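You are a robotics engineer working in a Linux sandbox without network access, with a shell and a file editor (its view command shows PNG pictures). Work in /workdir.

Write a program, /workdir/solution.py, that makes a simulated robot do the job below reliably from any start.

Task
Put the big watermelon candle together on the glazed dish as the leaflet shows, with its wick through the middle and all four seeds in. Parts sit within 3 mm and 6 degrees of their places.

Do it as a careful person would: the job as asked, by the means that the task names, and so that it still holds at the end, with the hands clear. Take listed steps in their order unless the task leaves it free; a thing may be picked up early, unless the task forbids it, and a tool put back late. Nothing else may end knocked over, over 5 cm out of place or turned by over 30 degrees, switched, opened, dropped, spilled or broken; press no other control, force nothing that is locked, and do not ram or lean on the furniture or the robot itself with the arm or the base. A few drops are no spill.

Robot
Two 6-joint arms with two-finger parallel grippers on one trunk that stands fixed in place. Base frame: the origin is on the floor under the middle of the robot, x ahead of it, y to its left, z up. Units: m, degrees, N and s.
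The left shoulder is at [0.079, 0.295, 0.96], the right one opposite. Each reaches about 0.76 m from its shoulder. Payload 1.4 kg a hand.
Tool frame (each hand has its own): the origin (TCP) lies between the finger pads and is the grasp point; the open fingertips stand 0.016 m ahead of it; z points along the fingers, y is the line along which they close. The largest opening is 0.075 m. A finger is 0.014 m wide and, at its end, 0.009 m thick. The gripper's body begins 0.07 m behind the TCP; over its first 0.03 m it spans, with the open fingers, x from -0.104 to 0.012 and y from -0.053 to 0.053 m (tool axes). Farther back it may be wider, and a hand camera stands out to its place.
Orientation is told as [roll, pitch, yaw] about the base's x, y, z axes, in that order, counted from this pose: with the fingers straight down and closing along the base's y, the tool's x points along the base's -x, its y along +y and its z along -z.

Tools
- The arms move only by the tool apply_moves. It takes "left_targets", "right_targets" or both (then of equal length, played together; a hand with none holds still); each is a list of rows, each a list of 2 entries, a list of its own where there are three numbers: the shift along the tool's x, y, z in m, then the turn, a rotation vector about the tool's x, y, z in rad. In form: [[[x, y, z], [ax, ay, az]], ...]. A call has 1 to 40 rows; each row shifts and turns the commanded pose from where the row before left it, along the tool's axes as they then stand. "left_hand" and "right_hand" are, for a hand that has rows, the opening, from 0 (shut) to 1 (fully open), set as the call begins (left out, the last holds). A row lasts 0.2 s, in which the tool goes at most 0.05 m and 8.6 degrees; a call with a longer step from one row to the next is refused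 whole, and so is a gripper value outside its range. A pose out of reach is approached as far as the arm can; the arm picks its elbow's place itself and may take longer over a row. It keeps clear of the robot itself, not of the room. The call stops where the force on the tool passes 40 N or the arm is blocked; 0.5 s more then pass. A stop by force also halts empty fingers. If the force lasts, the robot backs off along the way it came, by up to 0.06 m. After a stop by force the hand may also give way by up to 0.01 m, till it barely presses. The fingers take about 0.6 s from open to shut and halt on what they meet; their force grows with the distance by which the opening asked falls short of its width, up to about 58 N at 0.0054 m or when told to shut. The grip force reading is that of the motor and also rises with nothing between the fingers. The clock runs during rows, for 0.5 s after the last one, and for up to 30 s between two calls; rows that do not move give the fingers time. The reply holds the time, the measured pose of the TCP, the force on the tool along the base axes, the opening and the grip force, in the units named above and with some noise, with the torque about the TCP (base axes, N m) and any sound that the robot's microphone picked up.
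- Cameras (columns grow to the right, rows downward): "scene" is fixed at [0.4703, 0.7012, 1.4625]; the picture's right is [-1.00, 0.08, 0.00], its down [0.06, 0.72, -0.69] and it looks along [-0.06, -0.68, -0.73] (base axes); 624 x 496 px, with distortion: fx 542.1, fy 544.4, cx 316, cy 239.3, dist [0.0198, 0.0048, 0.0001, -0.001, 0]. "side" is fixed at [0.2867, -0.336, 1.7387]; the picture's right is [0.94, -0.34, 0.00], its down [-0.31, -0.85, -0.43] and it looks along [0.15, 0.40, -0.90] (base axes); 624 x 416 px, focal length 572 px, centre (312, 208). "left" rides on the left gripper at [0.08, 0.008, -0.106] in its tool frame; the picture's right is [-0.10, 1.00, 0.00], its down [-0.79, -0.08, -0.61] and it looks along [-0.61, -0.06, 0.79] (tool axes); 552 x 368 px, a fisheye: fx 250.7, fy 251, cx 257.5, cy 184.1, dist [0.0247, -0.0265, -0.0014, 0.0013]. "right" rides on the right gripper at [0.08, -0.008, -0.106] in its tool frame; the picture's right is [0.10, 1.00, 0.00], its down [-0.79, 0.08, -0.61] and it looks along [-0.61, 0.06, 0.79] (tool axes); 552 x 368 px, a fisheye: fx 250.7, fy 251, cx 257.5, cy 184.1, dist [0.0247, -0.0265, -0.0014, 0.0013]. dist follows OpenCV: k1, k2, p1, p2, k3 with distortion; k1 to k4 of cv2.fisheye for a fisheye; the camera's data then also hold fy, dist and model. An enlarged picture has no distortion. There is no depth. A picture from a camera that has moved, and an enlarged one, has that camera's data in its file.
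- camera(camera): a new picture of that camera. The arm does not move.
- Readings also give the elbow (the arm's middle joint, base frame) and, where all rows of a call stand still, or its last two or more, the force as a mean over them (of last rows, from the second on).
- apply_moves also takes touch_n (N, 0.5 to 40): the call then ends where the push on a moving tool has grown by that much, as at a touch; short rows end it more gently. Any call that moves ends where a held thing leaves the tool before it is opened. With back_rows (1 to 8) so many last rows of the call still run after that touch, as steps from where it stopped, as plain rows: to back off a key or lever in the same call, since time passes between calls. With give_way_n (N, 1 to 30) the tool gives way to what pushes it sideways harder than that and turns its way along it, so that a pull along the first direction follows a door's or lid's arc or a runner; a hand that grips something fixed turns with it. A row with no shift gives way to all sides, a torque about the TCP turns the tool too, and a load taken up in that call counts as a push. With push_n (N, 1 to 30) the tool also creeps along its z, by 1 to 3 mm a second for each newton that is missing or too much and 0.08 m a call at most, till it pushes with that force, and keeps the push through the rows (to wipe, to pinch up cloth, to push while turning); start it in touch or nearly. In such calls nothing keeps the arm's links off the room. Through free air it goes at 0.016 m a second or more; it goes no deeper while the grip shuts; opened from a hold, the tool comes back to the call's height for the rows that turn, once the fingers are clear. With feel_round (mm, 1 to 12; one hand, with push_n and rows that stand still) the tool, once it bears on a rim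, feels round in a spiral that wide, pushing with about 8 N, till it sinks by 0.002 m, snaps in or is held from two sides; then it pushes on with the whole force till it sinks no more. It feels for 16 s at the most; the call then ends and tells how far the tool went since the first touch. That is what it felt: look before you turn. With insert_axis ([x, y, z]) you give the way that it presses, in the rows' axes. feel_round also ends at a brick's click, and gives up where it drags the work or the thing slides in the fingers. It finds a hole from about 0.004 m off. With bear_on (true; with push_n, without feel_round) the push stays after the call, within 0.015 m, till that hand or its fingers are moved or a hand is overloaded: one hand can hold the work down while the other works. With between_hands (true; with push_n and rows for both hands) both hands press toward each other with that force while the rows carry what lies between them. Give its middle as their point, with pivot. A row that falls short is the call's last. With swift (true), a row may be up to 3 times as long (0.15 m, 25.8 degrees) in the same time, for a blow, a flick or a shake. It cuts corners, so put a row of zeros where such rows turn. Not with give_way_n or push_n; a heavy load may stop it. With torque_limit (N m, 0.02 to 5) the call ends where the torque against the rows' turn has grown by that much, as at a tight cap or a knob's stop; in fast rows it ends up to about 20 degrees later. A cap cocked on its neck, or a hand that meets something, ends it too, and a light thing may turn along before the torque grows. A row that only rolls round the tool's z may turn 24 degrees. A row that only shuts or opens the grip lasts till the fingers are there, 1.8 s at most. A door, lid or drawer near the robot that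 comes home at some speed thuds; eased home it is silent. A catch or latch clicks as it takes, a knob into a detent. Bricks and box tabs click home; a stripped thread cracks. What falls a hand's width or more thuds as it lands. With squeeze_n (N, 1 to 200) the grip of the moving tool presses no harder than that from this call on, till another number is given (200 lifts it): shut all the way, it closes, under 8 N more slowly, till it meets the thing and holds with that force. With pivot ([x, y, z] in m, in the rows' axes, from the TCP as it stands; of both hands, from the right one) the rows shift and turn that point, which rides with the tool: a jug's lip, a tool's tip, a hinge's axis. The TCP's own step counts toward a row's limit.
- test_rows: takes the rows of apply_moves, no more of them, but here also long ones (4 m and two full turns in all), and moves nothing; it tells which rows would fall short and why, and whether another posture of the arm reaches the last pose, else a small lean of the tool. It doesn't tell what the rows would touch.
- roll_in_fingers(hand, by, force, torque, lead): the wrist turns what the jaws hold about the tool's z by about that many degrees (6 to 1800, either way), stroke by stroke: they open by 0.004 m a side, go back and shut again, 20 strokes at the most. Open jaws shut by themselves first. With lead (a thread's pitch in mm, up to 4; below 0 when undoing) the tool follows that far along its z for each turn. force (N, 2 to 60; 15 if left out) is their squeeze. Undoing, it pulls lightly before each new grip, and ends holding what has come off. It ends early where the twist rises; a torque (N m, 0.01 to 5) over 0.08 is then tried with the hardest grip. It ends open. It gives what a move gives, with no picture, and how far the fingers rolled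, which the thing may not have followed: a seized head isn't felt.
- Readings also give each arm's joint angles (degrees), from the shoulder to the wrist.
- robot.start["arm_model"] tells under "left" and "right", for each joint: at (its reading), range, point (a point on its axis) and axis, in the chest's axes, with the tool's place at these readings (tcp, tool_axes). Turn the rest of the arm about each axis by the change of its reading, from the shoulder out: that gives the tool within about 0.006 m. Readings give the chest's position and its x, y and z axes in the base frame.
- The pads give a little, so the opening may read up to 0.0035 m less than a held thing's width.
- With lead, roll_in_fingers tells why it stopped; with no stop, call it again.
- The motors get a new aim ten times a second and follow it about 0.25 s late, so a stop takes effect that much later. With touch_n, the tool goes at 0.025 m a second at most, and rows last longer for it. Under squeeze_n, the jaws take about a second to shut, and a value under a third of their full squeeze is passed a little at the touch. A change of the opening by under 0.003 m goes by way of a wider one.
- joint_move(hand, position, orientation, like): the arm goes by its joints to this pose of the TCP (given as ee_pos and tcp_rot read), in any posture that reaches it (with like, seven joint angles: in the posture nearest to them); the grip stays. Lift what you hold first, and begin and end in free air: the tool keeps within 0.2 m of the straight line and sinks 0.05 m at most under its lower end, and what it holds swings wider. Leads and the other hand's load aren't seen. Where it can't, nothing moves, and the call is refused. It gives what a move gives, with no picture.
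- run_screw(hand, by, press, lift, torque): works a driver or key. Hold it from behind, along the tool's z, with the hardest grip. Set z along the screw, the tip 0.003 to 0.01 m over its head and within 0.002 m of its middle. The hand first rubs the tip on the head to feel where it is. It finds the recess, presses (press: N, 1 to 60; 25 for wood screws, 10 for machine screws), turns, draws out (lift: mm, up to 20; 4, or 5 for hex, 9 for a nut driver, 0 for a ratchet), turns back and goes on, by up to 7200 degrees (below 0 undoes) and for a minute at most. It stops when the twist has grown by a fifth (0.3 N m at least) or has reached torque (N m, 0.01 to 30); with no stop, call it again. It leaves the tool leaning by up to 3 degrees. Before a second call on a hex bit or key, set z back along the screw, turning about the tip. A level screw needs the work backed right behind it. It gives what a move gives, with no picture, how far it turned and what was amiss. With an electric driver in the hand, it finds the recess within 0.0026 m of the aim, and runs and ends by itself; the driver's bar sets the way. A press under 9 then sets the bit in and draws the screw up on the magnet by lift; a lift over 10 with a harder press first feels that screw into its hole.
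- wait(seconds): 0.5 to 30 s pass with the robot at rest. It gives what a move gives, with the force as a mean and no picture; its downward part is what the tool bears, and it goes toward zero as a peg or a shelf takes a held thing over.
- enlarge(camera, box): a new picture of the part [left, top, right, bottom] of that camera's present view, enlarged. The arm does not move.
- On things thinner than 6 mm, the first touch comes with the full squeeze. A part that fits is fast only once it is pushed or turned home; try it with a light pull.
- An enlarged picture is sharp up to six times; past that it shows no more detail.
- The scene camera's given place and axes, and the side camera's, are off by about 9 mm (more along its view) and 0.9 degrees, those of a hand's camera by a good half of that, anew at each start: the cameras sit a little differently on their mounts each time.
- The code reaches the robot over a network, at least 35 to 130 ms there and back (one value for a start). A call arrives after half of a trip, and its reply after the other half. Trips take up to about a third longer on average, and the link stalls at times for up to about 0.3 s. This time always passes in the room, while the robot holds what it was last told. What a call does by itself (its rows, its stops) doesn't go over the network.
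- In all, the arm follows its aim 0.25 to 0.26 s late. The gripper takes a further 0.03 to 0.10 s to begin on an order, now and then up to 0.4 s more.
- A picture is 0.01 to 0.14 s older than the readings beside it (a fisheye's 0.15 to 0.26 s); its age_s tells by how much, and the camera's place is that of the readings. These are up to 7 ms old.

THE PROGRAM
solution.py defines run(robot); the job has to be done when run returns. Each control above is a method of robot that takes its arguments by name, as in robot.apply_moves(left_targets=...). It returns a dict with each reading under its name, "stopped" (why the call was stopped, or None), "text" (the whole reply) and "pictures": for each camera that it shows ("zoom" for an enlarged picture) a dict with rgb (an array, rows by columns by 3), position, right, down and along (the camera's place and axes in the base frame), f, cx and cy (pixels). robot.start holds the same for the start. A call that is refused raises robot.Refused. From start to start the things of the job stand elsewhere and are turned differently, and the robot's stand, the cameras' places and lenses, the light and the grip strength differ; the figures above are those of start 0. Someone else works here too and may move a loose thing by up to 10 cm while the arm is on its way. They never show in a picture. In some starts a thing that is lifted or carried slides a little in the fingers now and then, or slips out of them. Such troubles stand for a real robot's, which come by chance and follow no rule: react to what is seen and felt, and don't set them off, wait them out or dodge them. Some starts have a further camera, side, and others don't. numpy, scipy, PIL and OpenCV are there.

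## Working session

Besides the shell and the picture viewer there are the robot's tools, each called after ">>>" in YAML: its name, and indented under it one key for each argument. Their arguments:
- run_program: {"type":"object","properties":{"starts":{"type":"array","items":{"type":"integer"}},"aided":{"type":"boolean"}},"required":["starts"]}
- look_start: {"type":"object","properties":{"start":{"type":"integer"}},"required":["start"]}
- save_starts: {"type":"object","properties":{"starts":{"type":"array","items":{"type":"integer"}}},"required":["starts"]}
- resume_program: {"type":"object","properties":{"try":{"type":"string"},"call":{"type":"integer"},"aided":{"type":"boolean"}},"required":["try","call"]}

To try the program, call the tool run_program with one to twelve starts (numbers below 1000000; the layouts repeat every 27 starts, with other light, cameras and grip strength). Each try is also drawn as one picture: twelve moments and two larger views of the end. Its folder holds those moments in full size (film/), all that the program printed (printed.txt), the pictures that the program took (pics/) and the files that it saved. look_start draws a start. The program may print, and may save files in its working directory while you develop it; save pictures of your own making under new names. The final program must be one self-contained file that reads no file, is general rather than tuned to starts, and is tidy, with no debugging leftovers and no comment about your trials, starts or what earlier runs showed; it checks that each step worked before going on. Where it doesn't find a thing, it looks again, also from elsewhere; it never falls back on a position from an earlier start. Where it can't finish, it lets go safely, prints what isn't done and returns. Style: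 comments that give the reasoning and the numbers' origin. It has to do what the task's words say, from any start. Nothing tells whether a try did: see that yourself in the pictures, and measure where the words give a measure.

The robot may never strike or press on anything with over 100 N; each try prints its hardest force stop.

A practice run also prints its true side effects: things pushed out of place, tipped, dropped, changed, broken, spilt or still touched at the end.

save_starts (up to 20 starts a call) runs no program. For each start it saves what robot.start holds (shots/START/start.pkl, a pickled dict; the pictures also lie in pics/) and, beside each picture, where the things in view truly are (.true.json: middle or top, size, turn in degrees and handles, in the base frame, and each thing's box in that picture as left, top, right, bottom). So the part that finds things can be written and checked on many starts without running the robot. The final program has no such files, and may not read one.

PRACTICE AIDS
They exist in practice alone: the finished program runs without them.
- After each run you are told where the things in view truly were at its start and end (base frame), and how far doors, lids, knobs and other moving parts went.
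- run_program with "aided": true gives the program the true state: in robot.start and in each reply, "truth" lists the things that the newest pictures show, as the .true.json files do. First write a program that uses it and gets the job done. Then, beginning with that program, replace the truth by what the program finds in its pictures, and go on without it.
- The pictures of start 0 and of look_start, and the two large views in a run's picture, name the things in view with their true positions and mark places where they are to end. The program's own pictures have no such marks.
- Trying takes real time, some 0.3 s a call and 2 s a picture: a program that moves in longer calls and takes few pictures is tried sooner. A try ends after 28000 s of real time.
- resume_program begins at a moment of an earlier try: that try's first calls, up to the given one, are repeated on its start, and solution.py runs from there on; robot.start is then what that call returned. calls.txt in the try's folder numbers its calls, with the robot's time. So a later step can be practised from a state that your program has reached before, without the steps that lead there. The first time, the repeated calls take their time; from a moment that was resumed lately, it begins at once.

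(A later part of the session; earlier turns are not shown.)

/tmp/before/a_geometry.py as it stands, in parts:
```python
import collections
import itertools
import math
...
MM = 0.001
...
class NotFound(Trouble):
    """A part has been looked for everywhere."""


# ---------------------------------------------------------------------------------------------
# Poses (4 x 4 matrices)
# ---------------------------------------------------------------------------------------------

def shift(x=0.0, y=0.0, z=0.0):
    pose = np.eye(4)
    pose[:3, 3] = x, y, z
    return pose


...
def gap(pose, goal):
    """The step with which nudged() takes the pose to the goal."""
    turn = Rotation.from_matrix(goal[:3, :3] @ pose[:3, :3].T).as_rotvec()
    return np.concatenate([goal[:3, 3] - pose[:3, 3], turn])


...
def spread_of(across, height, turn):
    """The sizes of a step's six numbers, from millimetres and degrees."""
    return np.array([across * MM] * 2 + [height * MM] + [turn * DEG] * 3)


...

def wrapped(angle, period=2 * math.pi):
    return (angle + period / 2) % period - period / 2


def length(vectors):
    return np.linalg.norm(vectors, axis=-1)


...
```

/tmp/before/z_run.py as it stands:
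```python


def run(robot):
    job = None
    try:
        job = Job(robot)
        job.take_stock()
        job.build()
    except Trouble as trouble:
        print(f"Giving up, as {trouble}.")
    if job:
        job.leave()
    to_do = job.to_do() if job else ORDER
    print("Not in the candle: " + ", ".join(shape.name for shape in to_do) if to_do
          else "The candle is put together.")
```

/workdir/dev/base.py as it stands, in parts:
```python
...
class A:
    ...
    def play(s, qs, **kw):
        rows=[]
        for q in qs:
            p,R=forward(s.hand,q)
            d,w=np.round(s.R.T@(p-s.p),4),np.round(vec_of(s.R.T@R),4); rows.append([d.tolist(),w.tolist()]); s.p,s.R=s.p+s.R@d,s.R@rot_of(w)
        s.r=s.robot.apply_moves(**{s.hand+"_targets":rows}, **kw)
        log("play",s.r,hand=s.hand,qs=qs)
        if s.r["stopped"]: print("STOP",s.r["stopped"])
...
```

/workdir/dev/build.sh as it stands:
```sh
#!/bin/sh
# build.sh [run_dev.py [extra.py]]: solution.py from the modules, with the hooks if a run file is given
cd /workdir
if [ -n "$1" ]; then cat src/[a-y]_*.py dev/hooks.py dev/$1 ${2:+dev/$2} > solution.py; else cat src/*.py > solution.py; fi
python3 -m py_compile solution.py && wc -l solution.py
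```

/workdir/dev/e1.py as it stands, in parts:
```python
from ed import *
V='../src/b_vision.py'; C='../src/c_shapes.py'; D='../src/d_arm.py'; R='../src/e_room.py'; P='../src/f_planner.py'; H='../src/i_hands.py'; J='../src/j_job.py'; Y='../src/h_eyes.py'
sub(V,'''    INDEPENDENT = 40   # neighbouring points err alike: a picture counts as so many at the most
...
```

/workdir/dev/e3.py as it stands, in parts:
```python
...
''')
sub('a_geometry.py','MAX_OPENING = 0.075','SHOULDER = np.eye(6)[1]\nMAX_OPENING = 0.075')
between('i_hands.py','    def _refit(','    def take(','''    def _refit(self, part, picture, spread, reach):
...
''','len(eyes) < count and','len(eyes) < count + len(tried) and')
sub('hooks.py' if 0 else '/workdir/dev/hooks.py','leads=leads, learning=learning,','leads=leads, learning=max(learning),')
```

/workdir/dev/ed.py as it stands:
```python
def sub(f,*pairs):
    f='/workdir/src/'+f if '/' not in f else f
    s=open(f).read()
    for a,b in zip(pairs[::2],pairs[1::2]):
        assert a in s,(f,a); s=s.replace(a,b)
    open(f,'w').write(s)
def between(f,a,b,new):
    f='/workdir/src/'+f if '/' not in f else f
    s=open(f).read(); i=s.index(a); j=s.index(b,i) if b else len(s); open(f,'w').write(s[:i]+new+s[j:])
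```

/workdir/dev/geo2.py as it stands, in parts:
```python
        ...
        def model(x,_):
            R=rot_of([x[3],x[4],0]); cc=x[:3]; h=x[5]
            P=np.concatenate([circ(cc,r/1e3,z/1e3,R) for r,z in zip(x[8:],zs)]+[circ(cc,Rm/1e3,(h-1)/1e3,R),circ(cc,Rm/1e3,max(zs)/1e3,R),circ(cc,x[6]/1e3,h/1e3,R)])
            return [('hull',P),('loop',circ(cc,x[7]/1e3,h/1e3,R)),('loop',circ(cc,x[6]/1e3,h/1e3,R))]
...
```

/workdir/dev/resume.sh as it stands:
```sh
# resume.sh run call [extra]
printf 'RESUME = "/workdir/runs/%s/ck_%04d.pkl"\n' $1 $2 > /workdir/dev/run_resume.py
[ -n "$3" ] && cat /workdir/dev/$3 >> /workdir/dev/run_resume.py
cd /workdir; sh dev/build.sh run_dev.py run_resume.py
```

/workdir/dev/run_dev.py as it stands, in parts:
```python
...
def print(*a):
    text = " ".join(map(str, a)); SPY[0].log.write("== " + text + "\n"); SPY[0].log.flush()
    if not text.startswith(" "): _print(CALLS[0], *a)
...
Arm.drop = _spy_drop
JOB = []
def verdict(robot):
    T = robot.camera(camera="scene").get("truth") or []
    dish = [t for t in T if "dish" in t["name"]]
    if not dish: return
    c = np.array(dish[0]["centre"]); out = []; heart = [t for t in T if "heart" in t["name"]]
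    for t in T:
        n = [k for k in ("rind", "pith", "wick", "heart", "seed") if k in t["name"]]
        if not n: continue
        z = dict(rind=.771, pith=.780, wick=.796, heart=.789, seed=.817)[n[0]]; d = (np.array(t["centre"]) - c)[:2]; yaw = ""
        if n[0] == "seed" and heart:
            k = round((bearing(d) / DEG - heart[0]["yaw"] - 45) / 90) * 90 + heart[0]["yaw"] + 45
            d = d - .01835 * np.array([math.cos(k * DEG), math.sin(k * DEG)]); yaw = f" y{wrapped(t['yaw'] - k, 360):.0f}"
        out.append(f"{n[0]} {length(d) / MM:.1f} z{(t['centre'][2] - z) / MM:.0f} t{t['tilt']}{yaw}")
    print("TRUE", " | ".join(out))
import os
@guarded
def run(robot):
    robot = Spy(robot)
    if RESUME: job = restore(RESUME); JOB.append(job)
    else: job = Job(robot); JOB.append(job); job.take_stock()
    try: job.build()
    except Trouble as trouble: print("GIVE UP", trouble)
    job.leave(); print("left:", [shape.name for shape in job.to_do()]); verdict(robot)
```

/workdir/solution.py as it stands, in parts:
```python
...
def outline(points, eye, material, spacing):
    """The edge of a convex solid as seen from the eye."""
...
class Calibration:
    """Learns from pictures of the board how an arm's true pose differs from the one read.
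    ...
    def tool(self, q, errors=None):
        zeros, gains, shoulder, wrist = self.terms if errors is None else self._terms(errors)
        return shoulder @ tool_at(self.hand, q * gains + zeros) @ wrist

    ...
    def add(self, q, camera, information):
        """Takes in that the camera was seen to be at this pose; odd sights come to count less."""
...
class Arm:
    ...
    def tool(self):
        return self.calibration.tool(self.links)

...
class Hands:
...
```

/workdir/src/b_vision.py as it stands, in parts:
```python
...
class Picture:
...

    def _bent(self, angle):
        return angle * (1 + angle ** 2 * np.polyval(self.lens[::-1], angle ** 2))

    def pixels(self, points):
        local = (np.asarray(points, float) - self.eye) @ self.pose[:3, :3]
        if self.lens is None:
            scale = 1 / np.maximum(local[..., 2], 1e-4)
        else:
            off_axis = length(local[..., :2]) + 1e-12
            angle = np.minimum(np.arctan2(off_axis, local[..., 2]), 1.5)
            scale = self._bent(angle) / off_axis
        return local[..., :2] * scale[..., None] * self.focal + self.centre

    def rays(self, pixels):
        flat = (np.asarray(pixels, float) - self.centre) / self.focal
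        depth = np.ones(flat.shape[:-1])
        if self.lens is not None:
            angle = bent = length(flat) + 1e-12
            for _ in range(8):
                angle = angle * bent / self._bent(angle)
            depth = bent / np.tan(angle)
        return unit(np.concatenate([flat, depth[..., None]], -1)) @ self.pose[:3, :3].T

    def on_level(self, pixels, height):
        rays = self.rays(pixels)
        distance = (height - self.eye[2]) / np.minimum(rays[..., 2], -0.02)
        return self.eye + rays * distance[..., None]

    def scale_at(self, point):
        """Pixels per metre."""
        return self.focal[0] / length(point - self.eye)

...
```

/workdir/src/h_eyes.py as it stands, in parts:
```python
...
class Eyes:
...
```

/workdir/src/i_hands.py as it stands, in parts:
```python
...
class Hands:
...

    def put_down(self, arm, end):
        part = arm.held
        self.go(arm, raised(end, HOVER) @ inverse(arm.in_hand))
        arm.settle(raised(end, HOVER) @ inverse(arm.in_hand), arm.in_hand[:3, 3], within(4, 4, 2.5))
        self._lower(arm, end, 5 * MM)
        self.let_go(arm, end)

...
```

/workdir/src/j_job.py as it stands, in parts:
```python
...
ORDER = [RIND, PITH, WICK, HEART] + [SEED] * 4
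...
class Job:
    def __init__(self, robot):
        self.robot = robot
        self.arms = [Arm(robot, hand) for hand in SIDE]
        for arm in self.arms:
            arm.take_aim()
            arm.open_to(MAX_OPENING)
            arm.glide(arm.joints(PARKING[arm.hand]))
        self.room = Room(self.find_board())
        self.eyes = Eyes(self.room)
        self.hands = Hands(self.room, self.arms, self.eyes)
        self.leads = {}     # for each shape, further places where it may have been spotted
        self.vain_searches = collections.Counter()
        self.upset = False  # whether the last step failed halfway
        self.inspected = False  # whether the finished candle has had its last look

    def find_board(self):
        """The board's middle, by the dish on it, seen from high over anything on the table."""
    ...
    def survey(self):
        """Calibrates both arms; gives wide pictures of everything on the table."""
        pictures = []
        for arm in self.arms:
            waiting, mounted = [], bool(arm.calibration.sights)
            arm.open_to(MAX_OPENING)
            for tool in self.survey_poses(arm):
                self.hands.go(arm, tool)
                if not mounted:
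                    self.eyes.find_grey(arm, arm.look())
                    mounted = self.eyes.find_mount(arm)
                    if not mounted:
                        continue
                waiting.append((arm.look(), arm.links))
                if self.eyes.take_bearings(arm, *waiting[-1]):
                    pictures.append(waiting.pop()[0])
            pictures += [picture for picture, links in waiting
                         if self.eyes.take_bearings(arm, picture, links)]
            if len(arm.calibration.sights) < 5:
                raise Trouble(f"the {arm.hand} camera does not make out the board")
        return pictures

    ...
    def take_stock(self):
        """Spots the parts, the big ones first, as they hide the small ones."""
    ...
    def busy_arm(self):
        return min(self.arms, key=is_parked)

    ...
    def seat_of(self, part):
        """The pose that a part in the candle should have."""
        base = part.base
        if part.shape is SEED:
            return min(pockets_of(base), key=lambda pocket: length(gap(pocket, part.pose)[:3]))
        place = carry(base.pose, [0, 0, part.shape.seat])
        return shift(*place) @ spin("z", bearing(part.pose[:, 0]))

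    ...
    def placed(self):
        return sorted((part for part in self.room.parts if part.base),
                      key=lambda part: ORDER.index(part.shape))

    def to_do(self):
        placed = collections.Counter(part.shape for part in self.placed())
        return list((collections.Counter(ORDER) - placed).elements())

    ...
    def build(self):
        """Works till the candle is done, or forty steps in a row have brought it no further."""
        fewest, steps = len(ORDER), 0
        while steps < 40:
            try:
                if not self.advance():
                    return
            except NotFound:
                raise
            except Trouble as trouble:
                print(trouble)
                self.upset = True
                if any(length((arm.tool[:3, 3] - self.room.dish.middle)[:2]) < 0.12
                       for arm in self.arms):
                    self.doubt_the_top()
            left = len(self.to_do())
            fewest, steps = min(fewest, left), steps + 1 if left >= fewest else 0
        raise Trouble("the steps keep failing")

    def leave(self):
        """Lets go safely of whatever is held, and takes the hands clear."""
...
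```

```bash
cd /workdir; diff /tmp/before src | grep -v '^---' | grep -A3 -B1 -E 'for x in np.linspace|def edges|frame = shift|landmarks' | head -50; sed -n 36,52p src/h_eyes.py; sed -n 52,68p src/c_shapes.py; grep -n "busy_arm" src/*.py
```

```text
62c64
<                   for x in np.linspace(first, last, 2 + int((last - first) / (7.5 * MM + 2 * radius)))]
>                   for x in np.linspace(first, last, count)]
121c123,124
<         return length(step) < 5 * MM and length(here[:, None] + step - there).min(1).max() < 0.3 * self.radius
>         farthest = length(here[:, None] + step - there).min(1).max()
--
43a44,45
>         landmarks = [(room.dish.pose, DISH.edges), (shift(*room.board), board_edges)]
> 
45,46c47
<             return [edge.moved(inverse(frame) @ pose)
<                     for pose, edges_of in ((room.dish.pose, DISH.edges), (shift(*room.board), board_edges))
>             return [edge.moved(inverse(frame) @ pose) for pose, edges_of in landmarks
83,85c84,87
<             fit = self.fit(dish, picture, self.at_rest(dish, 8), 15 * MM, shift(*place[:2], BOARD_TOP))
<         # Up to 3.5 mm may be the camera's own error.
    def take_bearings(self, arm, picture, links):
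        """Finds the camera from the landmarks in a wide picture, and calibrates the arm by it."""
        room, calibration = self.room, arm.calibration
        picture.pose = calibration.tool(links) @ calibration.mount
        doubt = calibration.doubt(links)
        # The landmarks are moved in place of the camera, in a frame that has it at its origin.
        frame = shift(*picture.eye)

        landmarks = [(room.dish.pose, DISH.edges), (shift(*room.board), board_edges)]

        def edges(eye):
            return [edge.moved(inverse(frame) @ pose) for pose, edges_of in landmarks
                    for edge in edges_of(carry(inverse(pose) @ frame, eye))]

        guesses = [frame]
        if not calibration.sights:
            # Readings may be off by 6 degrees. Start from the likeliest pose that brings the dish


def finger_balls():
    """Balls along the ends of a finger's blocks: x, y from the pad, z and the radius.

    On the two blocks that come close to things they are mere points, to keep the corners.
    """
    balls = []
    for (end, front, thickness), radius in zip(FINGER_BLOCKS, np.array([0, 0, 4, 6, 8]) * MM):
        first, last = front + radius, TIP_HALF_WIDTH - radius
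        count = 2 + int((last - first) / (7.5 * MM + 2 * radius))
        balls += [(x, y, end - radius, radius) for y in (radius, thickness - radius)
                  for x in np.linspace(first, last, count)]
    return np.array(balls)


FINGER_BALLS = finger_balls()
src/j_job.py:196:    def busy_arm(self):
src/j_job.py:229:                      + 20 * length(pair[0].middle - self.busy_arm().tool[:3, 3]))
```

```bash
cd /workdir; cat > /tmp/e.py <<'EOF'
import sys; sys.path.insert(0,'/workdir/dev')
from ed import *
sub('h_eyes.py','''        frame = shift(*picture.eye)

        landmarks''','''        frame = shift(*picture.eye)
        landmarks''')
sub('j_job.py','''    def busy_arm(self):
        return min(self.arms, key=is_parked)
''','''    def way_to(self, part):
        """How far the hand that is at work is from a part."""
        return length(part.middle - min(self.arms, key=is_parked).tool[:3, 3])
''','''20 * length(pair[0].middle - self.busy_arm().tool[:3, 3]))''','''20 * self.way_to(pair[0]))''',
'''            if len(arm.calibration.sights) < 5:
''','''            if len(arm.calibration.sights) < 5:
                arm.calibration = Calibration(arm.hand, arm.calibration.mount)  # to start anew
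''',
'''            self.upset = False
        placed, to_do''','''            self.upset = False
        if not self.leads:
            self.take_stock()
        placed, to_do''',
'''            except Trouble as trouble:
                print(trouble)
                self.upset = True
                if any''','''            except FAILURES as trouble:
                print(trouble)
                self.upset = True
                if any''',
'''                return
            except Trouble as trouble:
''','''                return
            except FAILURES as trouble:
''')
sub('a_geometry.py','''    """A part has been looked for everywhere."""

''','''    """A part has been looked for everywhere."""


FAILURES = (Trouble, ValueError)  # a picture that shows too little can leave a fit unsolvable

''','import collections\n','''"""Puts the watermelon candle together: rind, pith, wick, heart and four seeds, on the dish.

The arms' readings are off by millimetres and degrees, and a seed's pocket has only a millimetre
of play. So the program goes by the hands' cameras:

1. Each arm looks at the board from several poses and is calibrated on its known outline.
2. The parts are spotted in those pictures, and each is measured in enlarged ones by fitting the
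   edges of its model.
3. A planner picks the arm and the hold. A part that has fallen, or that no one hold can take into
   the candle, is first stood on the board.
4. Over the candle, one picture shows both the held part and its seat, so that the camera's own
   error drops out.
5. Each seat is measured afterwards. A part that was moved, slipped or sits badly is looked for and
   taken again.
"""

import collections
''')
open('/workdir/src/z_run.py','w').write('''

def run(robot):
    job = None
    try:
        job = Job(robot)
        job.build()
    except FAILURES as trouble:
        print(f"Giving up, as {trouble}.")
    if job:
        job.leave()
    undone = job.to_do() + [part.shape for part in job.placed() if not part.checked] if job else ORDER
    if undone:
        print("Not seen to be in place:", ", ".join(shape.name for shape in undone))
    else:
        print("The candle is put together.")
''')
sub('z_run.py','''    if job:
        job.leave()
    undone = job.to_do() + [part.shape for part in job.placed() if not part.checked] if job else ORDER
''','''    undone = ORDER
    if job:
        job.leave()
        undone = job.to_do() + [part.shape for part in job.placed() if not part.checked]
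''')
sub('/workdir/dev/run_dev.py','JOB.append(job); job.take_stock()','JOB.append(job)',
'''JOB = []
''','''JOB = []
_seated = Eyes.seated_fit
def _spy_seated(self, part, picture):
    fit = _seated(self, part, picture); print(" ", part.shape.name, fit and (f"{fit.support:.2f}", gap(JOB[0].seat_of(part), fit.pose) / spread_of(1, 1, 1))); return fit
Eyes.seated_fit = _spy_seated
_stuck = Eyes.stuck_fit
def _spy_stuck(self, *a):
    fit = _stuck(self, *a)
    if fit: print("STUCK", round(fit.support, 2))
    return fit
Eyes.stuck_fit = _spy_stuck
def _spied(f):
    def g(arm, end, *a):
        short = f(arm, end, *a); print("  short", round(short / MM, 1), gap(end, arm.tool @ arm.in_hand) / spread_of(1, 1, 1)); return short
    return staticmethod(g)
Hands._swing_in, Hands._lower = _spied(Hands._swing_in), _spied(Hands._lower)
''')
EOF
python3 /tmp/e.py
# uniform two blank lines between modules
for f in src/[a-y]_*.py; do python3 - "$f" <<'EOF'
import sys
f=sys.argv[1]; s=open(f).read().strip('\n'); open(f,'w').write(s+'\n\n\n')
EOF
done; python3 - <<'EOF'
f='/workdir/src/z_run.py'; s=open(f).read().strip('\n'); open(f,'w').write(s+'\n')
EOF
sh dev/build.sh; cat > dev/lint.py <<'EOF'
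import ast,builtins,re,collections
src=open('/workdir/solution.py').read(); t=ast.parse(src)
words=collections.Counter(re.findall(r'[A-Za-z_]\w*',re.sub(r'#.*','',src)))
defs=set()
for n in ast.walk(t):
    if isinstance(n,(ast.FunctionDef,ast.ClassDef)): defs.add(n.name)
    if isinstance(n,ast.Name) and isinstance(n.ctx,ast.Store): defs.add(n.id)
    if isinstance(n,ast.Attribute) and isinstance(n.ctx,ast.Store): defs.add(n.attr)
    if isinstance(n,ast.arg): defs.add(n.arg)
    if isinstance(n,ast.ExceptHandler) and n.name: defs.add(n.name)
print('unused',[d for d in defs if words[d]<2])
import symtable
def walk(s):
    for y in s.get_symbols():
        if y.is_global() and y.is_referenced() and y.get_name() not in G and not hasattr(builtins,y.get_name()): print('undefined',s.get_name(),y.get_name())
    for c in s.get_children(): walk(c)
top=symtable.symtable(src,'s','exec'); G={y.get_name() for y in top.get_symbols() if y.is_assigned() or y.is_imported() or y.is_namespace()}; walk(top)
for fn in ast.walk(t):
    if isinstance(fn,ast.FunctionDef):
        st={n.id for n in ast.walk(fn) if isinstance(n,ast.Name) and isinstance(n.ctx,ast.Store)}|{a.arg for a in fn.args.args}; ld={n.id for n in ast.walk(fn) if isinstance(n,ast.Name) and isinstance(n.ctx,ast.Load)}
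        if st-ld-{'_','self'}: print('local',fn.name,st-ld-{'_','self'})
print('long',[i+1 for i,l in enumerate(src.split('\n')) if len(l)>100])
EOF
python3 dev/lint.py; cat dev/run_lying.py | head -40
```

```text
2750 solution.py
unused ['wrapped', 'on_level']
undefined top self
local finger_edges {'eye'}
local leaflet_edges {'eye'}
local grips {'closing'}
local grips {'closing'}
local lying_tilt {'pose'}
local put_down {'part'}
long []
_build = Job.build
def _lying(self):
    rng = np.random.default_rng(1); n = 0
    for cycle in range(22):
        try:
            if self.upset: self.recover(); self.upset = False
            self.bring_map_up_to_date(SEED)
            seed = [p for p in self.parts_of(SEED) if p.base is None][0]; P = Planner(self.room, self.arms, seed)
            holds = P.holds(SEED, seed.pose); up = is_upright(seed.pose)
            want = [h for h in holds if h.style and (up or 28 * DEG < math.acos(min(1, -(seed.pose @ h.grip)[2, 2])))] if cycle % 4 else [h for h in holds if not h.style and h.width < 15 * MM]
            places = self.room.free_places(seed); place = places[rng.integers(len(places))]
            att = SEED.fallen[0] if up else seed.pose
            ends = [(e, rng.random() * 2) for e in P._turned(place, att)]
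            _, hold, end = P._best(want or holds, ends, HOVER)
            if hold is None: _, hold, end = P._best(holds, [(e, 0) for place in places for e in P._turned(place, att)], HOVER)
            tool = seed.pose @ hold.grip; c = carry(tool, box((-7 * MM, 7 * MM), (0,), (FINGER_TIP,)))
            print("cycle", cycle, hold.style, "lean %.0f" % (math.acos(min(1, -tool[2, 2])) / DEG), "corner %.1f" % (length((c[c[:, 2].argmin()] - seed.middle)[:2]) / MM), "w %.1f" % (hold.width / MM))
            self.hands.take(seed, hold); print("held", round(hold.arm.opening / MM, 1))
            self.hands.put_down(hold.arm, end)
        except NotFound: raise
        except Trouble as t: print(t); self.upset = True
Job.build = _lying
```

```bash
cd /workdir; cat > /tmp/e.py <<'EOF'
import sys; sys.path.insert(0,'/workdir/dev')
from ed import *
between('a_geometry.py','def wrapped(','def length(','')
between('b_vision.py','    def on_level(','    def scale_at(','')
sub('i_hands.py','''    def put_down(self, arm, end):
        part = arm.held
''','''    def put_down(self, arm, end):
''')
open('/workdir/dev/hooks.py','a').write('''
def wrapped(angle, period=2 * math.pi): return (angle + period / 2) % period - period / 2
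''')
open('/workdir/dev/lib.py','a').write('''
def wrapped(angle, period=2 * math.pi): return (angle + period / 2) % period - period / 2
''')
EOF
python3 /tmp/e.py; sh dev/build.sh; python3 dev/lint.py; grep -n "\.rays(" solution.py
```

```text
2740 solution.py
unused []
undefined top self
local finger_edges {'eye'}
local leaflet_edges {'eye'}
local grips {'closing'}
local grips {'closing'}
local lying_tilt {'pose'}
long []
```

```bash
cd /workdir; cat > /tmp/e.py <<'EOF'
import sys; sys.path.insert(0,'/workdir/dev')
from ed import *
between('b_vision.py','    def rays(','    def scale_at(','')
sub('b_vision.py','''    def _bent(self, angle):
        return angle * (1 + angle ** 2 * np.polyval(self.lens[::-1], angle ** 2))

''','','''            scale = self._bent(angle) / off_axis
''','''            scale = angle * (1 + angle ** 2 * np.polyval(self.lens[::-1], angle ** 2)) / off_axis
''')
EOF
python3 /tmp/e.py; sh dev/build.sh; python3 dev/lint.py; grep -n "_bent" solution.py; sh dev/resume.sh 034_start103 418
```

```text
2727 solution.py
unused []
undefined top self
local finger_edges {'eye'}
local leaflet_edges {'eye'}
local grips {'closing'}
local grips {'closing'}
local lying_tilt {'pose'}
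long []
2855 solution.py
```

>>> resume_program:
  try: "034_start103"
  call: 418
  aided: true

```text
start 103: the program ran to its end; ended at 1382 s after 111 calls; force stops 0; side effects: none; picture: runs/038_start103/film.png
truly, at the start (base frame, m): wax rind shell middle [0.577, 0.239, 0.761], turned 126.0 degrees; wax pith shell middle [0.39, 0.292, 0.763], turned 95.0 degrees; short wick middle [0.67, 0.081, 0.773], turned -11.0 degrees; wax melon heart middle [0.519, -0.397, 0.757], turned -137.0 degrees; wax seed middle [0.704, 0.147, 0.733], turned 91.0 degrees; wax seed middle [0.395, -0.088, 0.747], turned 117.0 degrees; wax seed middle [0.417, -0.148, 0.747], turned 145.0 degrees; wax seed middle [0.599, -0.282, 0.747], turned 71.0 degrees; glazed candle dish middle [0.485, 0.03, 0.749], turned -90.0 degrees; melon board middle [0.535, 0.03, 0.737], turned -90.0 degrees
truly, at the end (base frame, m): wax rind shell middle [0.485, 0.03, 0.771], turned 52.0 degrees; wax pith shell middle [0.485, 0.03, 0.78], turned 154.0 degrees; short wick middle [0.484, 0.031, 0.796], turned -6.0 degrees; wax melon heart middle [0.484, 0.031, 0.789], turned -5.0 degrees; wax seed middle [0.496, 0.017, 0.817], turned -49.0 degrees; wax seed middle [0.473, 0.045, 0.817], turned 130.0 degrees; wax seed middle [0.471, 0.02, 0.817], turned -140.0 degrees; wax seed middle [0.498, 0.043, 0.817], turned 42.0 degrees
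528 left: []
```

```bash
cd /workdir; cp -r src src_v039; sh dev/build.sh run_dev.py
```

```text
2854 solution.py
```

>>> run_program:
  starts: [220,248,276,304,332,360,392,420,454,482,511,539]
  aided: true

```text
start 220: the program ran to its end; ended at 794 s after 331 calls; force stops 0; side effects: none; picture: runs/039_start220/film.png
truly, at the start (base frame, m): wax rind shell middle [0.539, 0.325, 0.761], turned -54.0 degrees; wax pith shell middle [0.368, 0.327, 0.763], turned 36.0 degrees; short wick middle [0.323, 0.229, 0.773], turned 36.0 degrees; wax melon heart middle [0.543, 0.181, 0.766], turned 119.0 degrees; wax seed middle [0.564, 0.116, 0.747], turned -78.0 degrees; wax seed middle [0.5, -0.028, 0.747], turned -173.0 degrees; wax seed middle [0.332, -0.149, 0.747], turned -127.0 degrees; wax seed middle [0.419, -0.217, 0.747], turned 6.0 degrees; glazed candle dish middle [0.385, 0.08, 0.749], turned -90.0 degrees; melon board middle [0.435, 0.08, 0.737], turned -90.0 degrees; melon leaflet middle [0.72, 0.08, 0.863], turned -90.0 degrees
truly, at the end (base frame, m): wax rind shell middle [0.387, 0.079, 0.771], turned 82.0 degrees; wax pith shell middle [0.386, 0.079, 0.78], turned 36.0 degrees; short wick middle [0.386, 0.08, 0.796], turned 20.0 degrees; wax melon heart middle [0.385, 0.08, 0.789], turned -78.0 degrees; wax seed middle [0.401, 0.07, 0.817], turned -33.0 degrees; wax seed middle [0.375, 0.065, 0.817], turned -123.0 degrees; wax seed middle [0.396, 0.095, 0.817], turned 58.0 degrees; wax seed middle [0.371, 0.09, 0.817], turned 147.0 degrees; glazed candle dish middle [0.385, 0.08, 0.749], turned -90.0 degrees; melon board middle [0.435, 0.08, 0.737], turned -90.0 degrees
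330 left: []
331 TRUE rind 2.2 z0 t0 | pith 1.4 z0 t0 | wick 1.0 z0 t0 | heart 0.0 z0 t0 | seed 0.6 z0 t0 y0 | seed 0.4 z0 t0 y0 | seed 1.1 z0 t0 y1 | seed 1.4 z0 t0 y0

start 248: the program ran to its end; ended at 936 s after 383 calls; force stops 0; side effects: none; picture: runs/039_start248/film.png
truly, at the start (base frame, m): wax rind shell middle [0.51, 0.216, 0.761], turned 3.0 degrees; wax pith shell middle [0.387, 0.236, 0.763], turned 0.0 degrees; short wick middle [0.582, 0.214, 0.773], turned -8.0 degrees; wax melon heart middle [0.566, 0.111, 0.766], turned -135.0 degrees; wax seed middle [0.571, 0.023, 0.747], turned -77.0 degrees; wax seed middle [0.361, -0.15, 0.747], turned -23.0 degrees; wax seed middle [0.455, -0.281, 0.747], turned -70.0 degrees; wax seed middle [0.426, -0.348, 0.747], turned 97.0 degrees; glazed candle dish middle [0.435, -0.02, 0.749], turned -90.0 degrees; melon board middle [0.485, -0.02, 0.737], turned -90.0 degrees
truly, at the end (base frame, m): wax rind shell middle [0.435, -0.02, 0.771], turned -85.0 degrees; wax pith shell middle [0.436, -0.019, 0.78], turned 60.0 degrees; short wick middle [0.435, -0.02, 0.796], turned 4.0 degrees; wax melon heart middle [0.435, -0.02, 0.789], turned -179.0 degrees; wax seed middle [0.448, -0.007, 0.817], turned 46.0 degrees; wax seed middle [0.448, -0.033, 0.817], turned -44.0 degrees; wax seed middle [0.422, -0.033, 0.817], turned -134.0 degrees; wax seed middle [0.422, -0.008, 0.817], turned 136.0 degrees
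375 STUCK 0.91
382 left: []

start 276: the program ran to its end; ended at 914 s after 356 calls; force stops 0; side effects: none; picture: runs/039_start276/film.png
truly, at the start (base frame, m): wax rind shell middle [0.546, 0.11, 0.761], turned 94.0 degrees; wax pith shell middle [0.321, 0.257, 0.763], turned -14.0 degrees; short wick middle [0.498, 0.256, 0.773], turned -112.0 degrees; wax melon heart middle [0.286, -0.227, 0.766], turned -70.0 degrees; wax seed middle [0.44, -0.182, 0.747], turned 172.0 degrees; wax seed middle [0.551, -0.216, 0.747], turned -92.0 degrees; wax seed middle [0.484, -0.313, 0.747], turned 172.0 degrees; wax seed middle [0.48, -0.427, 0.738], turned 7.0 degrees; glazed candle dish middle [0.385, -0.02, 0.749], turned -90.0 degrees; melon board middle [0.435, -0.02, 0.737], turned -90.0 degrees
truly, at the end (base frame, m): wax rind shell middle [0.386, -0.021, 0.771], turned 94.0 degrees; wax pith shell middle [0.386, -0.02, 0.78], turned -15.0 degrees; short wick middle [0.385, -0.02, 0.796], turned -82.0 degrees; wax melon heart middle [0.385, -0.02, 0.789], turned 79.0 degrees; wax seed middle [0.37, -0.03, 0.817], turned -147.0 degrees; wax seed middle [0.375, -0.005, 0.817], turned 124.0 degrees; wax seed middle [0.395, -0.035, 0.817], turned -56.0 degrees; wax seed middle [0.401, -0.01, 0.817], turned 34.0 degrees
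355 left: []

start 304: the program ran to its end; ended at 1108 s after 456 calls; force stops 0; side effects: none; picture: runs/039_start304/film.png
truly, at the start (base frame, m): wax rind shell middle [0.568, 0.218, 0.761], turned 83.0 degrees; wax pith shell middle [0.428, 0.216, 0.763], turned -113.0 degrees; short wick middle [0.473, 0.137, 0.773], turned -72.0 degrees; wax melon heart middle [0.626, -0.196, 0.766], turned 9.0 degrees; wax seed middle [0.624, 0.104, 0.747], turned 109.0 degrees; wax seed middle [0.56, -0.128, 0.747], turned -103.0 degrees; wax seed middle [0.486, -0.213, 0.747], turned 116.0 degrees; wax seed middle [0.428, -0.38, 0.738], turned 86.0 degrees; glazed candle dish middle [0.435, 0.03, 0.749], turned -90.0 degrees; melon board middle [0.485, 0.03, 0.737], turned -90.0 degrees
truly, at the end (base frame, m): wax rind shell middle [0.434, 0.029, 0.771], turned -23.0 degrees; wax pith shell middle [0.434, 0.029, 0.78], turned -111.0 degrees; short wick middle [0.434, 0.03, 0.796], turned -35.0 degrees; wax melon heart middle [0.435, 0.03, 0.789], turned 8.0 degrees; wax seed middle [0.446, 0.044, 0.817], turned 54.0 degrees; wax seed middle [0.423, 0.015, 0.817], turned -127.0 degrees; wax seed middle [0.449, 0.019, 0.817], turned -37.0 degrees; wax seed middle [0.42, 0.041, 0.817], turned 143.0 degrees
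297 the seed is not where it was seen
377 STUCK 0.98
384 not in place: seed
455 left: []

start 332: the program ran to its end; ended at 930 s after 363 calls; force stops 0; side effects: none; picture: runs/039_start332/film.png
truly, at the start (base frame, m): wax rind shell middle [0.514, 0.348, 0.761], turned 114.0 degrees; wax pith shell middle [0.337, 0.342, 0.763], turned -88.0 degrees; short wick middle [0.631, 0.257, 0.773], turned 134.0 degrees; wax melon heart middle [0.465, -0.267, 0.766], turned 59.0 degrees; wax seed middle [0.469, 0.238, 0.747], turned -90.0 degrees; wax seed middle [0.479, -0.043, 0.747], turned -154.0 degrees; wax seed middle [0.459, -0.157, 0.747], turned -15.0 degrees; wax seed middle [0.404, -0.206, 0.747], turned 67.0 degrees; glazed candle dish middle [0.435, 0.08, 0.749], turned -90.0 degrees; melon board middle [0.485, 0.08, 0.737], turned -90.0 degrees
truly, at the end (base frame, m): wax rind shell middle [0.435, 0.079, 0.771], turned 115.0 degrees; wax pith shell middle [0.435, 0.081, 0.78], turned -88.0 degrees; short wick middle [0.435, 0.081, 0.796], turned -113.0 degrees; wax melon heart middle [0.434, 0.081, 0.789], turned -1.0 degrees; wax seed middle [0.422, 0.094, 0.817], turned 134.0 degrees; wax seed middle [0.421, 0.069, 0.817], turned -137.0 degrees; wax seed middle [0.447, 0.068, 0.817], turned -46.0 degrees; wax seed middle [0.448, 0.094, 0.817], turned 45.0 degrees; glazed candle dish middle [0.435, 0.08, 0.749], turned -90.0 degrees
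362 left: []
363 TRUE rind 1.0 z0 t0 | pith 1.0 z0 t0 | wick 1.0 z0 t0 | heart 1.4 z0 t0 | seed 0.8 z0 t0 y0 | seed 1.9 z0 t0 y-1 | seed 1.4 z0 t0 y0 | seed 1.3 z0 t0 y1

start 360: the program ran to its end; ended at 1076 s after 400 calls; force stops 0; side effects: none; picture: runs/039_start360/film.png
truly, at the start (base frame, m): wax rind shell middle [0.535, 0.238, 0.761], turned -179.0 degrees; wax pith shell middle [0.396, 0.242, 0.763], turned 8.0 degrees; short wick middle [0.677, 0.081, 0.757], turned 174.0 degrees; wax melon heart middle [0.371, -0.153, 0.766], turned -64.0 degrees; wax seed middle [0.581, 0.066, 0.747], turned 89.0 degrees; wax seed middle [0.487, -0.175, 0.747], turned -153.0 degrees; wax seed middle [0.477, -0.241, 0.747], turned 71.0 degrees; wax seed middle [0.322, -0.327, 0.738], turned -108.0 degrees; glazed candle dish middle [0.435, 0.03, 0.749], turned -90.0 degrees; melon board middle [0.485, 0.03, 0.737], turned -90.0 degrees
truly, at the end (base frame, m): wax rind shell middle [0.436, 0.029, 0.771], turned 180.0 degrees; wax pith shell middle [0.436, 0.03, 0.78], turned 27.0 degrees; short wick middle [0.437, 0.029, 0.796], turned -53.0 degrees; wax melon heart middle [0.436, 0.029, 0.789], turned -14.0 degrees; wax seed middle [0.452, 0.039, 0.817], turned 32.0 degrees; wax seed middle [0.421, 0.02, 0.817], turned -149.0 degrees; wax seed middle [0.446, 0.014, 0.817], turned -59.0 degrees; wax seed middle [0.427, 0.045, 0.817], turned 121.0 degrees
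399 left: []

start 392: the program ran to its end; ended at 1160 s after 461 calls; force stops 0; side effects: none; picture: runs/039_start392/film.png
truly, at the start (base frame, m): wax rind shell middle [0.434, 0.28, 0.761], turned -23.0 degrees; wax pith shell middle [0.302, 0.221, 0.763], turned 1.0 degrees; short wick middle [0.53, 0.305, 0.773], turned -179.0 degrees; wax melon heart middle [0.374, -0.327, 0.755], turned -136.0 degrees; wax seed middle [0.382, 0.186, 0.747], turned 31.0 degrees; wax seed middle [0.429, -0.143, 0.747], turned 13.0 degrees; wax seed middle [0.523, -0.189, 0.747], turned 164.0 degrees; wax seed middle [0.494, -0.227, 0.747], turned -177.0 degrees; glazed candle dish middle [0.385, 0.08, 0.749], turned -90.0 degrees; melon board middle [0.435, 0.08, 0.737], turned -90.0 degrees; melon leaflet middle [0.71, 0.122, 0.863], turned -89.0 degrees
truly, at the end (base frame, m): wax rind shell middle [0.385, 0.08, 0.771], turned -21.0 degrees; wax pith shell middle [0.385, 0.081, 0.78], turned 2.0 degrees; short wick middle [0.384, 0.081, 0.796], turned -62.0 degrees; wax melon heart middle [0.385, 0.081, 0.789], turned 107.0 degrees; wax seed middle [0.393, 0.097, 0.817], turned 62.0 degrees; wax seed middle [0.369, 0.089, 0.817], turned 151.0 degrees; wax seed middle [0.376, 0.065, 0.817], turned -118.0 degrees; wax seed middle [0.401, 0.072, 0.817], turned -26.0 degrees; glazed candle dish middle [0.385, 0.08, 0.749], turned -90.0 degrees; melon board middle [0.435, 0.08, 0.737], turned -90.0 degrees
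143 there is no free way for the right arm
151 there is no free way for the right arm
159 there is no free way for the right arm
167 there is no free way for the right arm
176 there is no free way for the right arm
184 there is no free way for the right arm
192 there is no free way for the right arm
200 there is no free way for the right arm
208 there is no free way for the right arm
216 there is no free way for the right arm
224 there is no free way for the right arm
460 left: []
461 TRUE rind 0.0 z0 t0 | pith 1.0 z0 t0 | wick 1.4 z0 t0 | heart 1.0 z0 t0 | seed 1.0 z0 t0 y0 | seed 0.4 z0 t0 y-1 | seed 1.3 z0 t0 y0 | seed 0.6 z0 t0 y2

start 420: the program ran to its end; ended at 857 s after 355 calls; force stops 0; side effects: none; picture: runs/039_start420/film.png
truly, at the start (base frame, m): wax rind shell middle [0.563, 0.073, 0.761], turned 178.0 degrees; wax pith shell middle [0.327, 0.265, 0.763], turned 81.0 degrees; short wick middle [0.438, 0.262, 0.773], turned -10.0 degrees; wax melon heart middle [0.529, -0.243, 0.766], turned 40.0 degrees; wax seed middle [0.339, 0.147, 0.747], turned 59.0 degrees; wax seed middle [0.385, -0.165, 0.747], turned 0.0 degrees; wax seed middle [0.385, -0.21, 0.747], turned 0.0 degrees; wax seed middle [0.449, -0.232, 0.747], turned -18.0 degrees; glazed candle dish middle [0.385, 0.03, 0.749], turned -90.0 degrees; melon board middle [0.435, 0.03, 0.737], turned -90.0 degrees; melon leaflet middle [0.72, 0.03, 0.863], turned -90.0 degrees
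truly, at the end (base frame, m): wax rind shell middle [0.385, 0.03, 0.771], turned 177.0 degrees; wax pith shell middle [0.384, 0.03, 0.78], turned 81.0 degrees; short wick middle [0.384, 0.03, 0.796], turned -21.0 degrees; wax melon heart middle [0.385, 0.03, 0.789], turned 98.0 degrees; wax seed middle [0.374, 0.016, 0.817], turned -127.0 degrees; wax seed middle [0.399, 0.019, 0.817], turned -37.0 degrees; wax seed middle [0.396, 0.045, 0.817], turned 52.0 degrees; wax seed middle [0.37, 0.042, 0.817], turned 145.0 degrees; glazed candle dish middle [0.385, 0.03, 0.749], turned -90.0 degrees
290 the seed is not where it was seen
354 left: []
355 TRUE rind 0.0 z0 t0 | pith 1.0 z0 t0 | wick 1.0 z0 t0 | heart 0.0 z0 t0 | seed 0.7 z0 t0 y0 | seed 0.7 z0 t0 y0 | seed 0.3 z0 t0 y-1 | seed 1.0 z0 t0 y2

start 454: the program ran to its end; ended at 1288 s after 490 calls; force stops 0; side effects: none; picture: runs/039_start454/film.png
truly, at the start (base frame, m): wax rind shell middle [0.577, 0.239, 0.761], turned 126.0 degrees; wax pith shell middle [0.39, 0.292, 0.763], turned 95.0 degrees; short wick middle [0.67, 0.081, 0.773], turned -11.0 degrees; wax melon heart middle [0.519, -0.397, 0.757], turned -137.0 degrees; wax seed middle [0.704, 0.147, 0.733], turned 91.0 degrees; wax seed middle [0.395, -0.088, 0.747], turned 117.0 degrees; wax seed middle [0.417, -0.148, 0.747], turned 145.0 degrees; wax seed middle [0.599, -0.282, 0.747], turned 71.0 degrees; glazed candle dish middle [0.485, 0.03, 0.749], turned -90.0 degrees; melon board middle [0.535, 0.03, 0.737], turned -90.0 degrees
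truly, at the end (base frame, m): wax rind shell middle [0.485, 0.029, 0.771], turned 123.0 degrees; wax pith shell middle [0.485, 0.03, 0.78], turned -79.0 degrees; short wick middle [0.486, 0.031, 0.796], turned -12.0 degrees; wax melon heart middle [0.485, 0.031, 0.789], turned -4.0 degrees; wax seed middle [0.497, 0.017, 0.817], turned -50.0 degrees; wax seed middle [0.473, 0.045, 0.817], turned 132.0 degrees; wax seed middle [0.471, 0.019, 0.817], turned -138.0 degrees; wax seed middle [0.499, 0.043, 0.817], turned 40.0 degrees
84 the pith is no longer where it was
324 the fingers shut to 0.0 mm on the seed
489 left: []

start 482: the program ran to its end; ended at 969 s after 394 calls; force stops 0; side effects: none; picture: runs/039_start482/film.png
truly, at the start (base frame, m): wax rind shell middle [0.395, 0.227, 0.761], turned -17.0 degrees; wax pith shell middle [0.337, 0.349, 0.763], turned -46.0 degrees; short wick middle [0.478, 0.262, 0.773], turned -109.0 degrees; wax melon heart middle [0.339, -0.25, 0.766], turned 64.0 degrees; wax seed middle [0.487, 0.034, 0.747], turned 63.0 degrees; wax seed middle [0.385, -0.115, 0.747], turned 0.0 degrees; wax seed middle [0.463, -0.16, 0.747], turned 14.0 degrees; wax seed middle [0.414, -0.317, 0.738], turned 41.0 degrees; glazed candle dish middle [0.385, 0.08, 0.749], turned -90.0 degrees; melon board middle [0.435, 0.08, 0.737], turned -90.0 degrees; melon leaflet middle [0.724, 0.063, 0.863], turned -88.0 degrees
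truly, at the end (base frame, m): wax rind shell middle [0.384, 0.081, 0.771], turned -16.0 degrees; wax pith shell middle [0.385, 0.081, 0.78], turned -44.0 degrees; short wick middle [0.385, 0.081, 0.796], turned -106.0 degrees; wax melon heart middle [0.385, 0.08, 0.789], turned 168.0 degrees; wax seed middle [0.4, 0.09, 0.817], turned 34.0 degrees; wax seed middle [0.369, 0.071, 0.817], turned -145.0 degrees; wax seed middle [0.375, 0.095, 0.817], turned 123.0 degrees; wax seed middle [0.395, 0.065, 0.817], turned -56.0 degrees; glazed candle dish middle [0.385, 0.08, 0.749], turned -90.0 degrees; melon board middle [0.435, 0.08, 0.737], turned -90.0 degrees
276 the seed has turned in the fingers
393 left: []
394 TRUE rind 1.4 z0 t0 | pith 1.0 z0 t0 | wick 1.0 z0 t0 | heart 0.0 z0 t0 | seed 0.4 z0 t0 y1 | seed 1.2 z0 t0 y2 | seed 0.4 z0 t0 y0 | seed 0.4 z0 t0 y1

start 511: the program ran to its end; ended at 872 s after 359 calls; force stops 0; side effects: none; picture: runs/039_start511/film.png
truly, at the start (base frame, m): wax rind shell middle [0.623, 0.232, 0.761], turned -173.0 degrees; wax pith shell middle [0.431, 0.315, 0.763], turned 14.0 degrees; short wick middle [0.43, -0.113, 0.773], turned 123.0 degrees; wax melon heart middle [0.677, -0.085, 0.766], turned -179.0 degrees; wax seed middle [0.382, -0.084, 0.747], turned -129.0 degrees; wax seed middle [0.485, -0.165, 0.747], turned 0.0 degrees; wax seed middle [0.462, -0.2, 0.747], turned 116.0 degrees; wax seed middle [0.564, -0.315, 0.747], turned -47.0 degrees; glazed candle dish middle [0.485, 0.03, 0.749], turned -90.0 degrees; melon board middle [0.535, 0.03, 0.737], turned -90.0 degrees
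truly, at the end (base frame, m): wax rind shell middle [0.486, 0.03, 0.771], turned -173.0 degrees; wax pith shell middle [0.486, 0.03, 0.78], turned 73.0 degrees; short wick middle [0.485, 0.03, 0.796], turned 3.0 degrees; wax melon heart middle [0.485, 0.03, 0.789], turned -178.0 degrees; wax seed middle [0.472, 0.043, 0.817], turned 137.0 degrees; wax seed middle [0.498, 0.017, 0.817], turned -42.0 degrees; wax seed middle [0.472, 0.017, 0.817], turned -137.0 degrees; wax seed middle [0.498, 0.043, 0.817], turned 44.0 degrees
358 left: []

start 539: the program ran to its end; ended at 1589 s after 557 calls; force stops 0; side effects: none; picture: runs/039_start539/film.png
truly, at the start (base frame, m): wax rind shell middle [0.483, 0.289, 0.761], turned -74.0 degrees; wax pith shell middle [0.373, 0.406, 0.763], turned -163.0 degrees; short wick middle [0.612, 0.096, 0.773], turned 124.0 degrees; wax melon heart middle [0.581, -0.069, 0.766], turned -114.0 degrees; wax seed middle [0.644, 0.09, 0.738], turned 86.0 degrees; wax seed middle [0.459, 0.007, 0.747], turned 94.0 degrees; wax seed middle [0.479, -0.126, 0.747], turned -84.0 degrees; wax seed middle [0.521, -0.196, 0.747], turned 102.0 degrees; glazed candle dish middle [0.435, 0.13, 0.749], turned -90.0 degrees; melon board middle [0.485, 0.13, 0.737], turned -90.0 degrees
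truly, at the end (base frame, m): wax rind shell middle [0.436, 0.13, 0.771], turned -1.0 degrees; wax pith shell middle [0.436, 0.131, 0.78], turned -161.0 degrees; short wick middle [0.436, 0.131, 0.796], turned 128.0 degrees; wax melon heart middle [0.435, 0.13, 0.789], turned -83.0 degrees; wax seed middle [0.421, 0.142, 0.817], turned 142.0 degrees; wax seed middle [0.447, 0.144, 0.817], turned 52.0 degrees; wax seed middle [0.45, 0.119, 0.817], turned -37.0 degrees; wax seed middle [0.424, 0.116, 0.817], turned -128.0 degrees; glazed candle dish middle [0.435, 0.13, 0.749], turned -90.0 degrees; melon board middle [0.485, 0.13, 0.737], turned -90.0 degrees
359 the fingers shut to 0.1 mm on the seed
380 the fingers have no room round the seed as it is now seen
401 the seed is not where it was seen
421 the fingers have no room round the seed as it is now seen
556 left: []
557 TRUE rind 1.0 z0 t0 | pith 1.4 z0 t0 | wick 1.4 z0 t0 | heart 0.0 z0 t0 | seed 0.8 z0 t180 y0 | seed 0.8 z0 t0 y0 | seed 0.6 z0 t0 y1 | seed 0.5 z0 t0 y0
```

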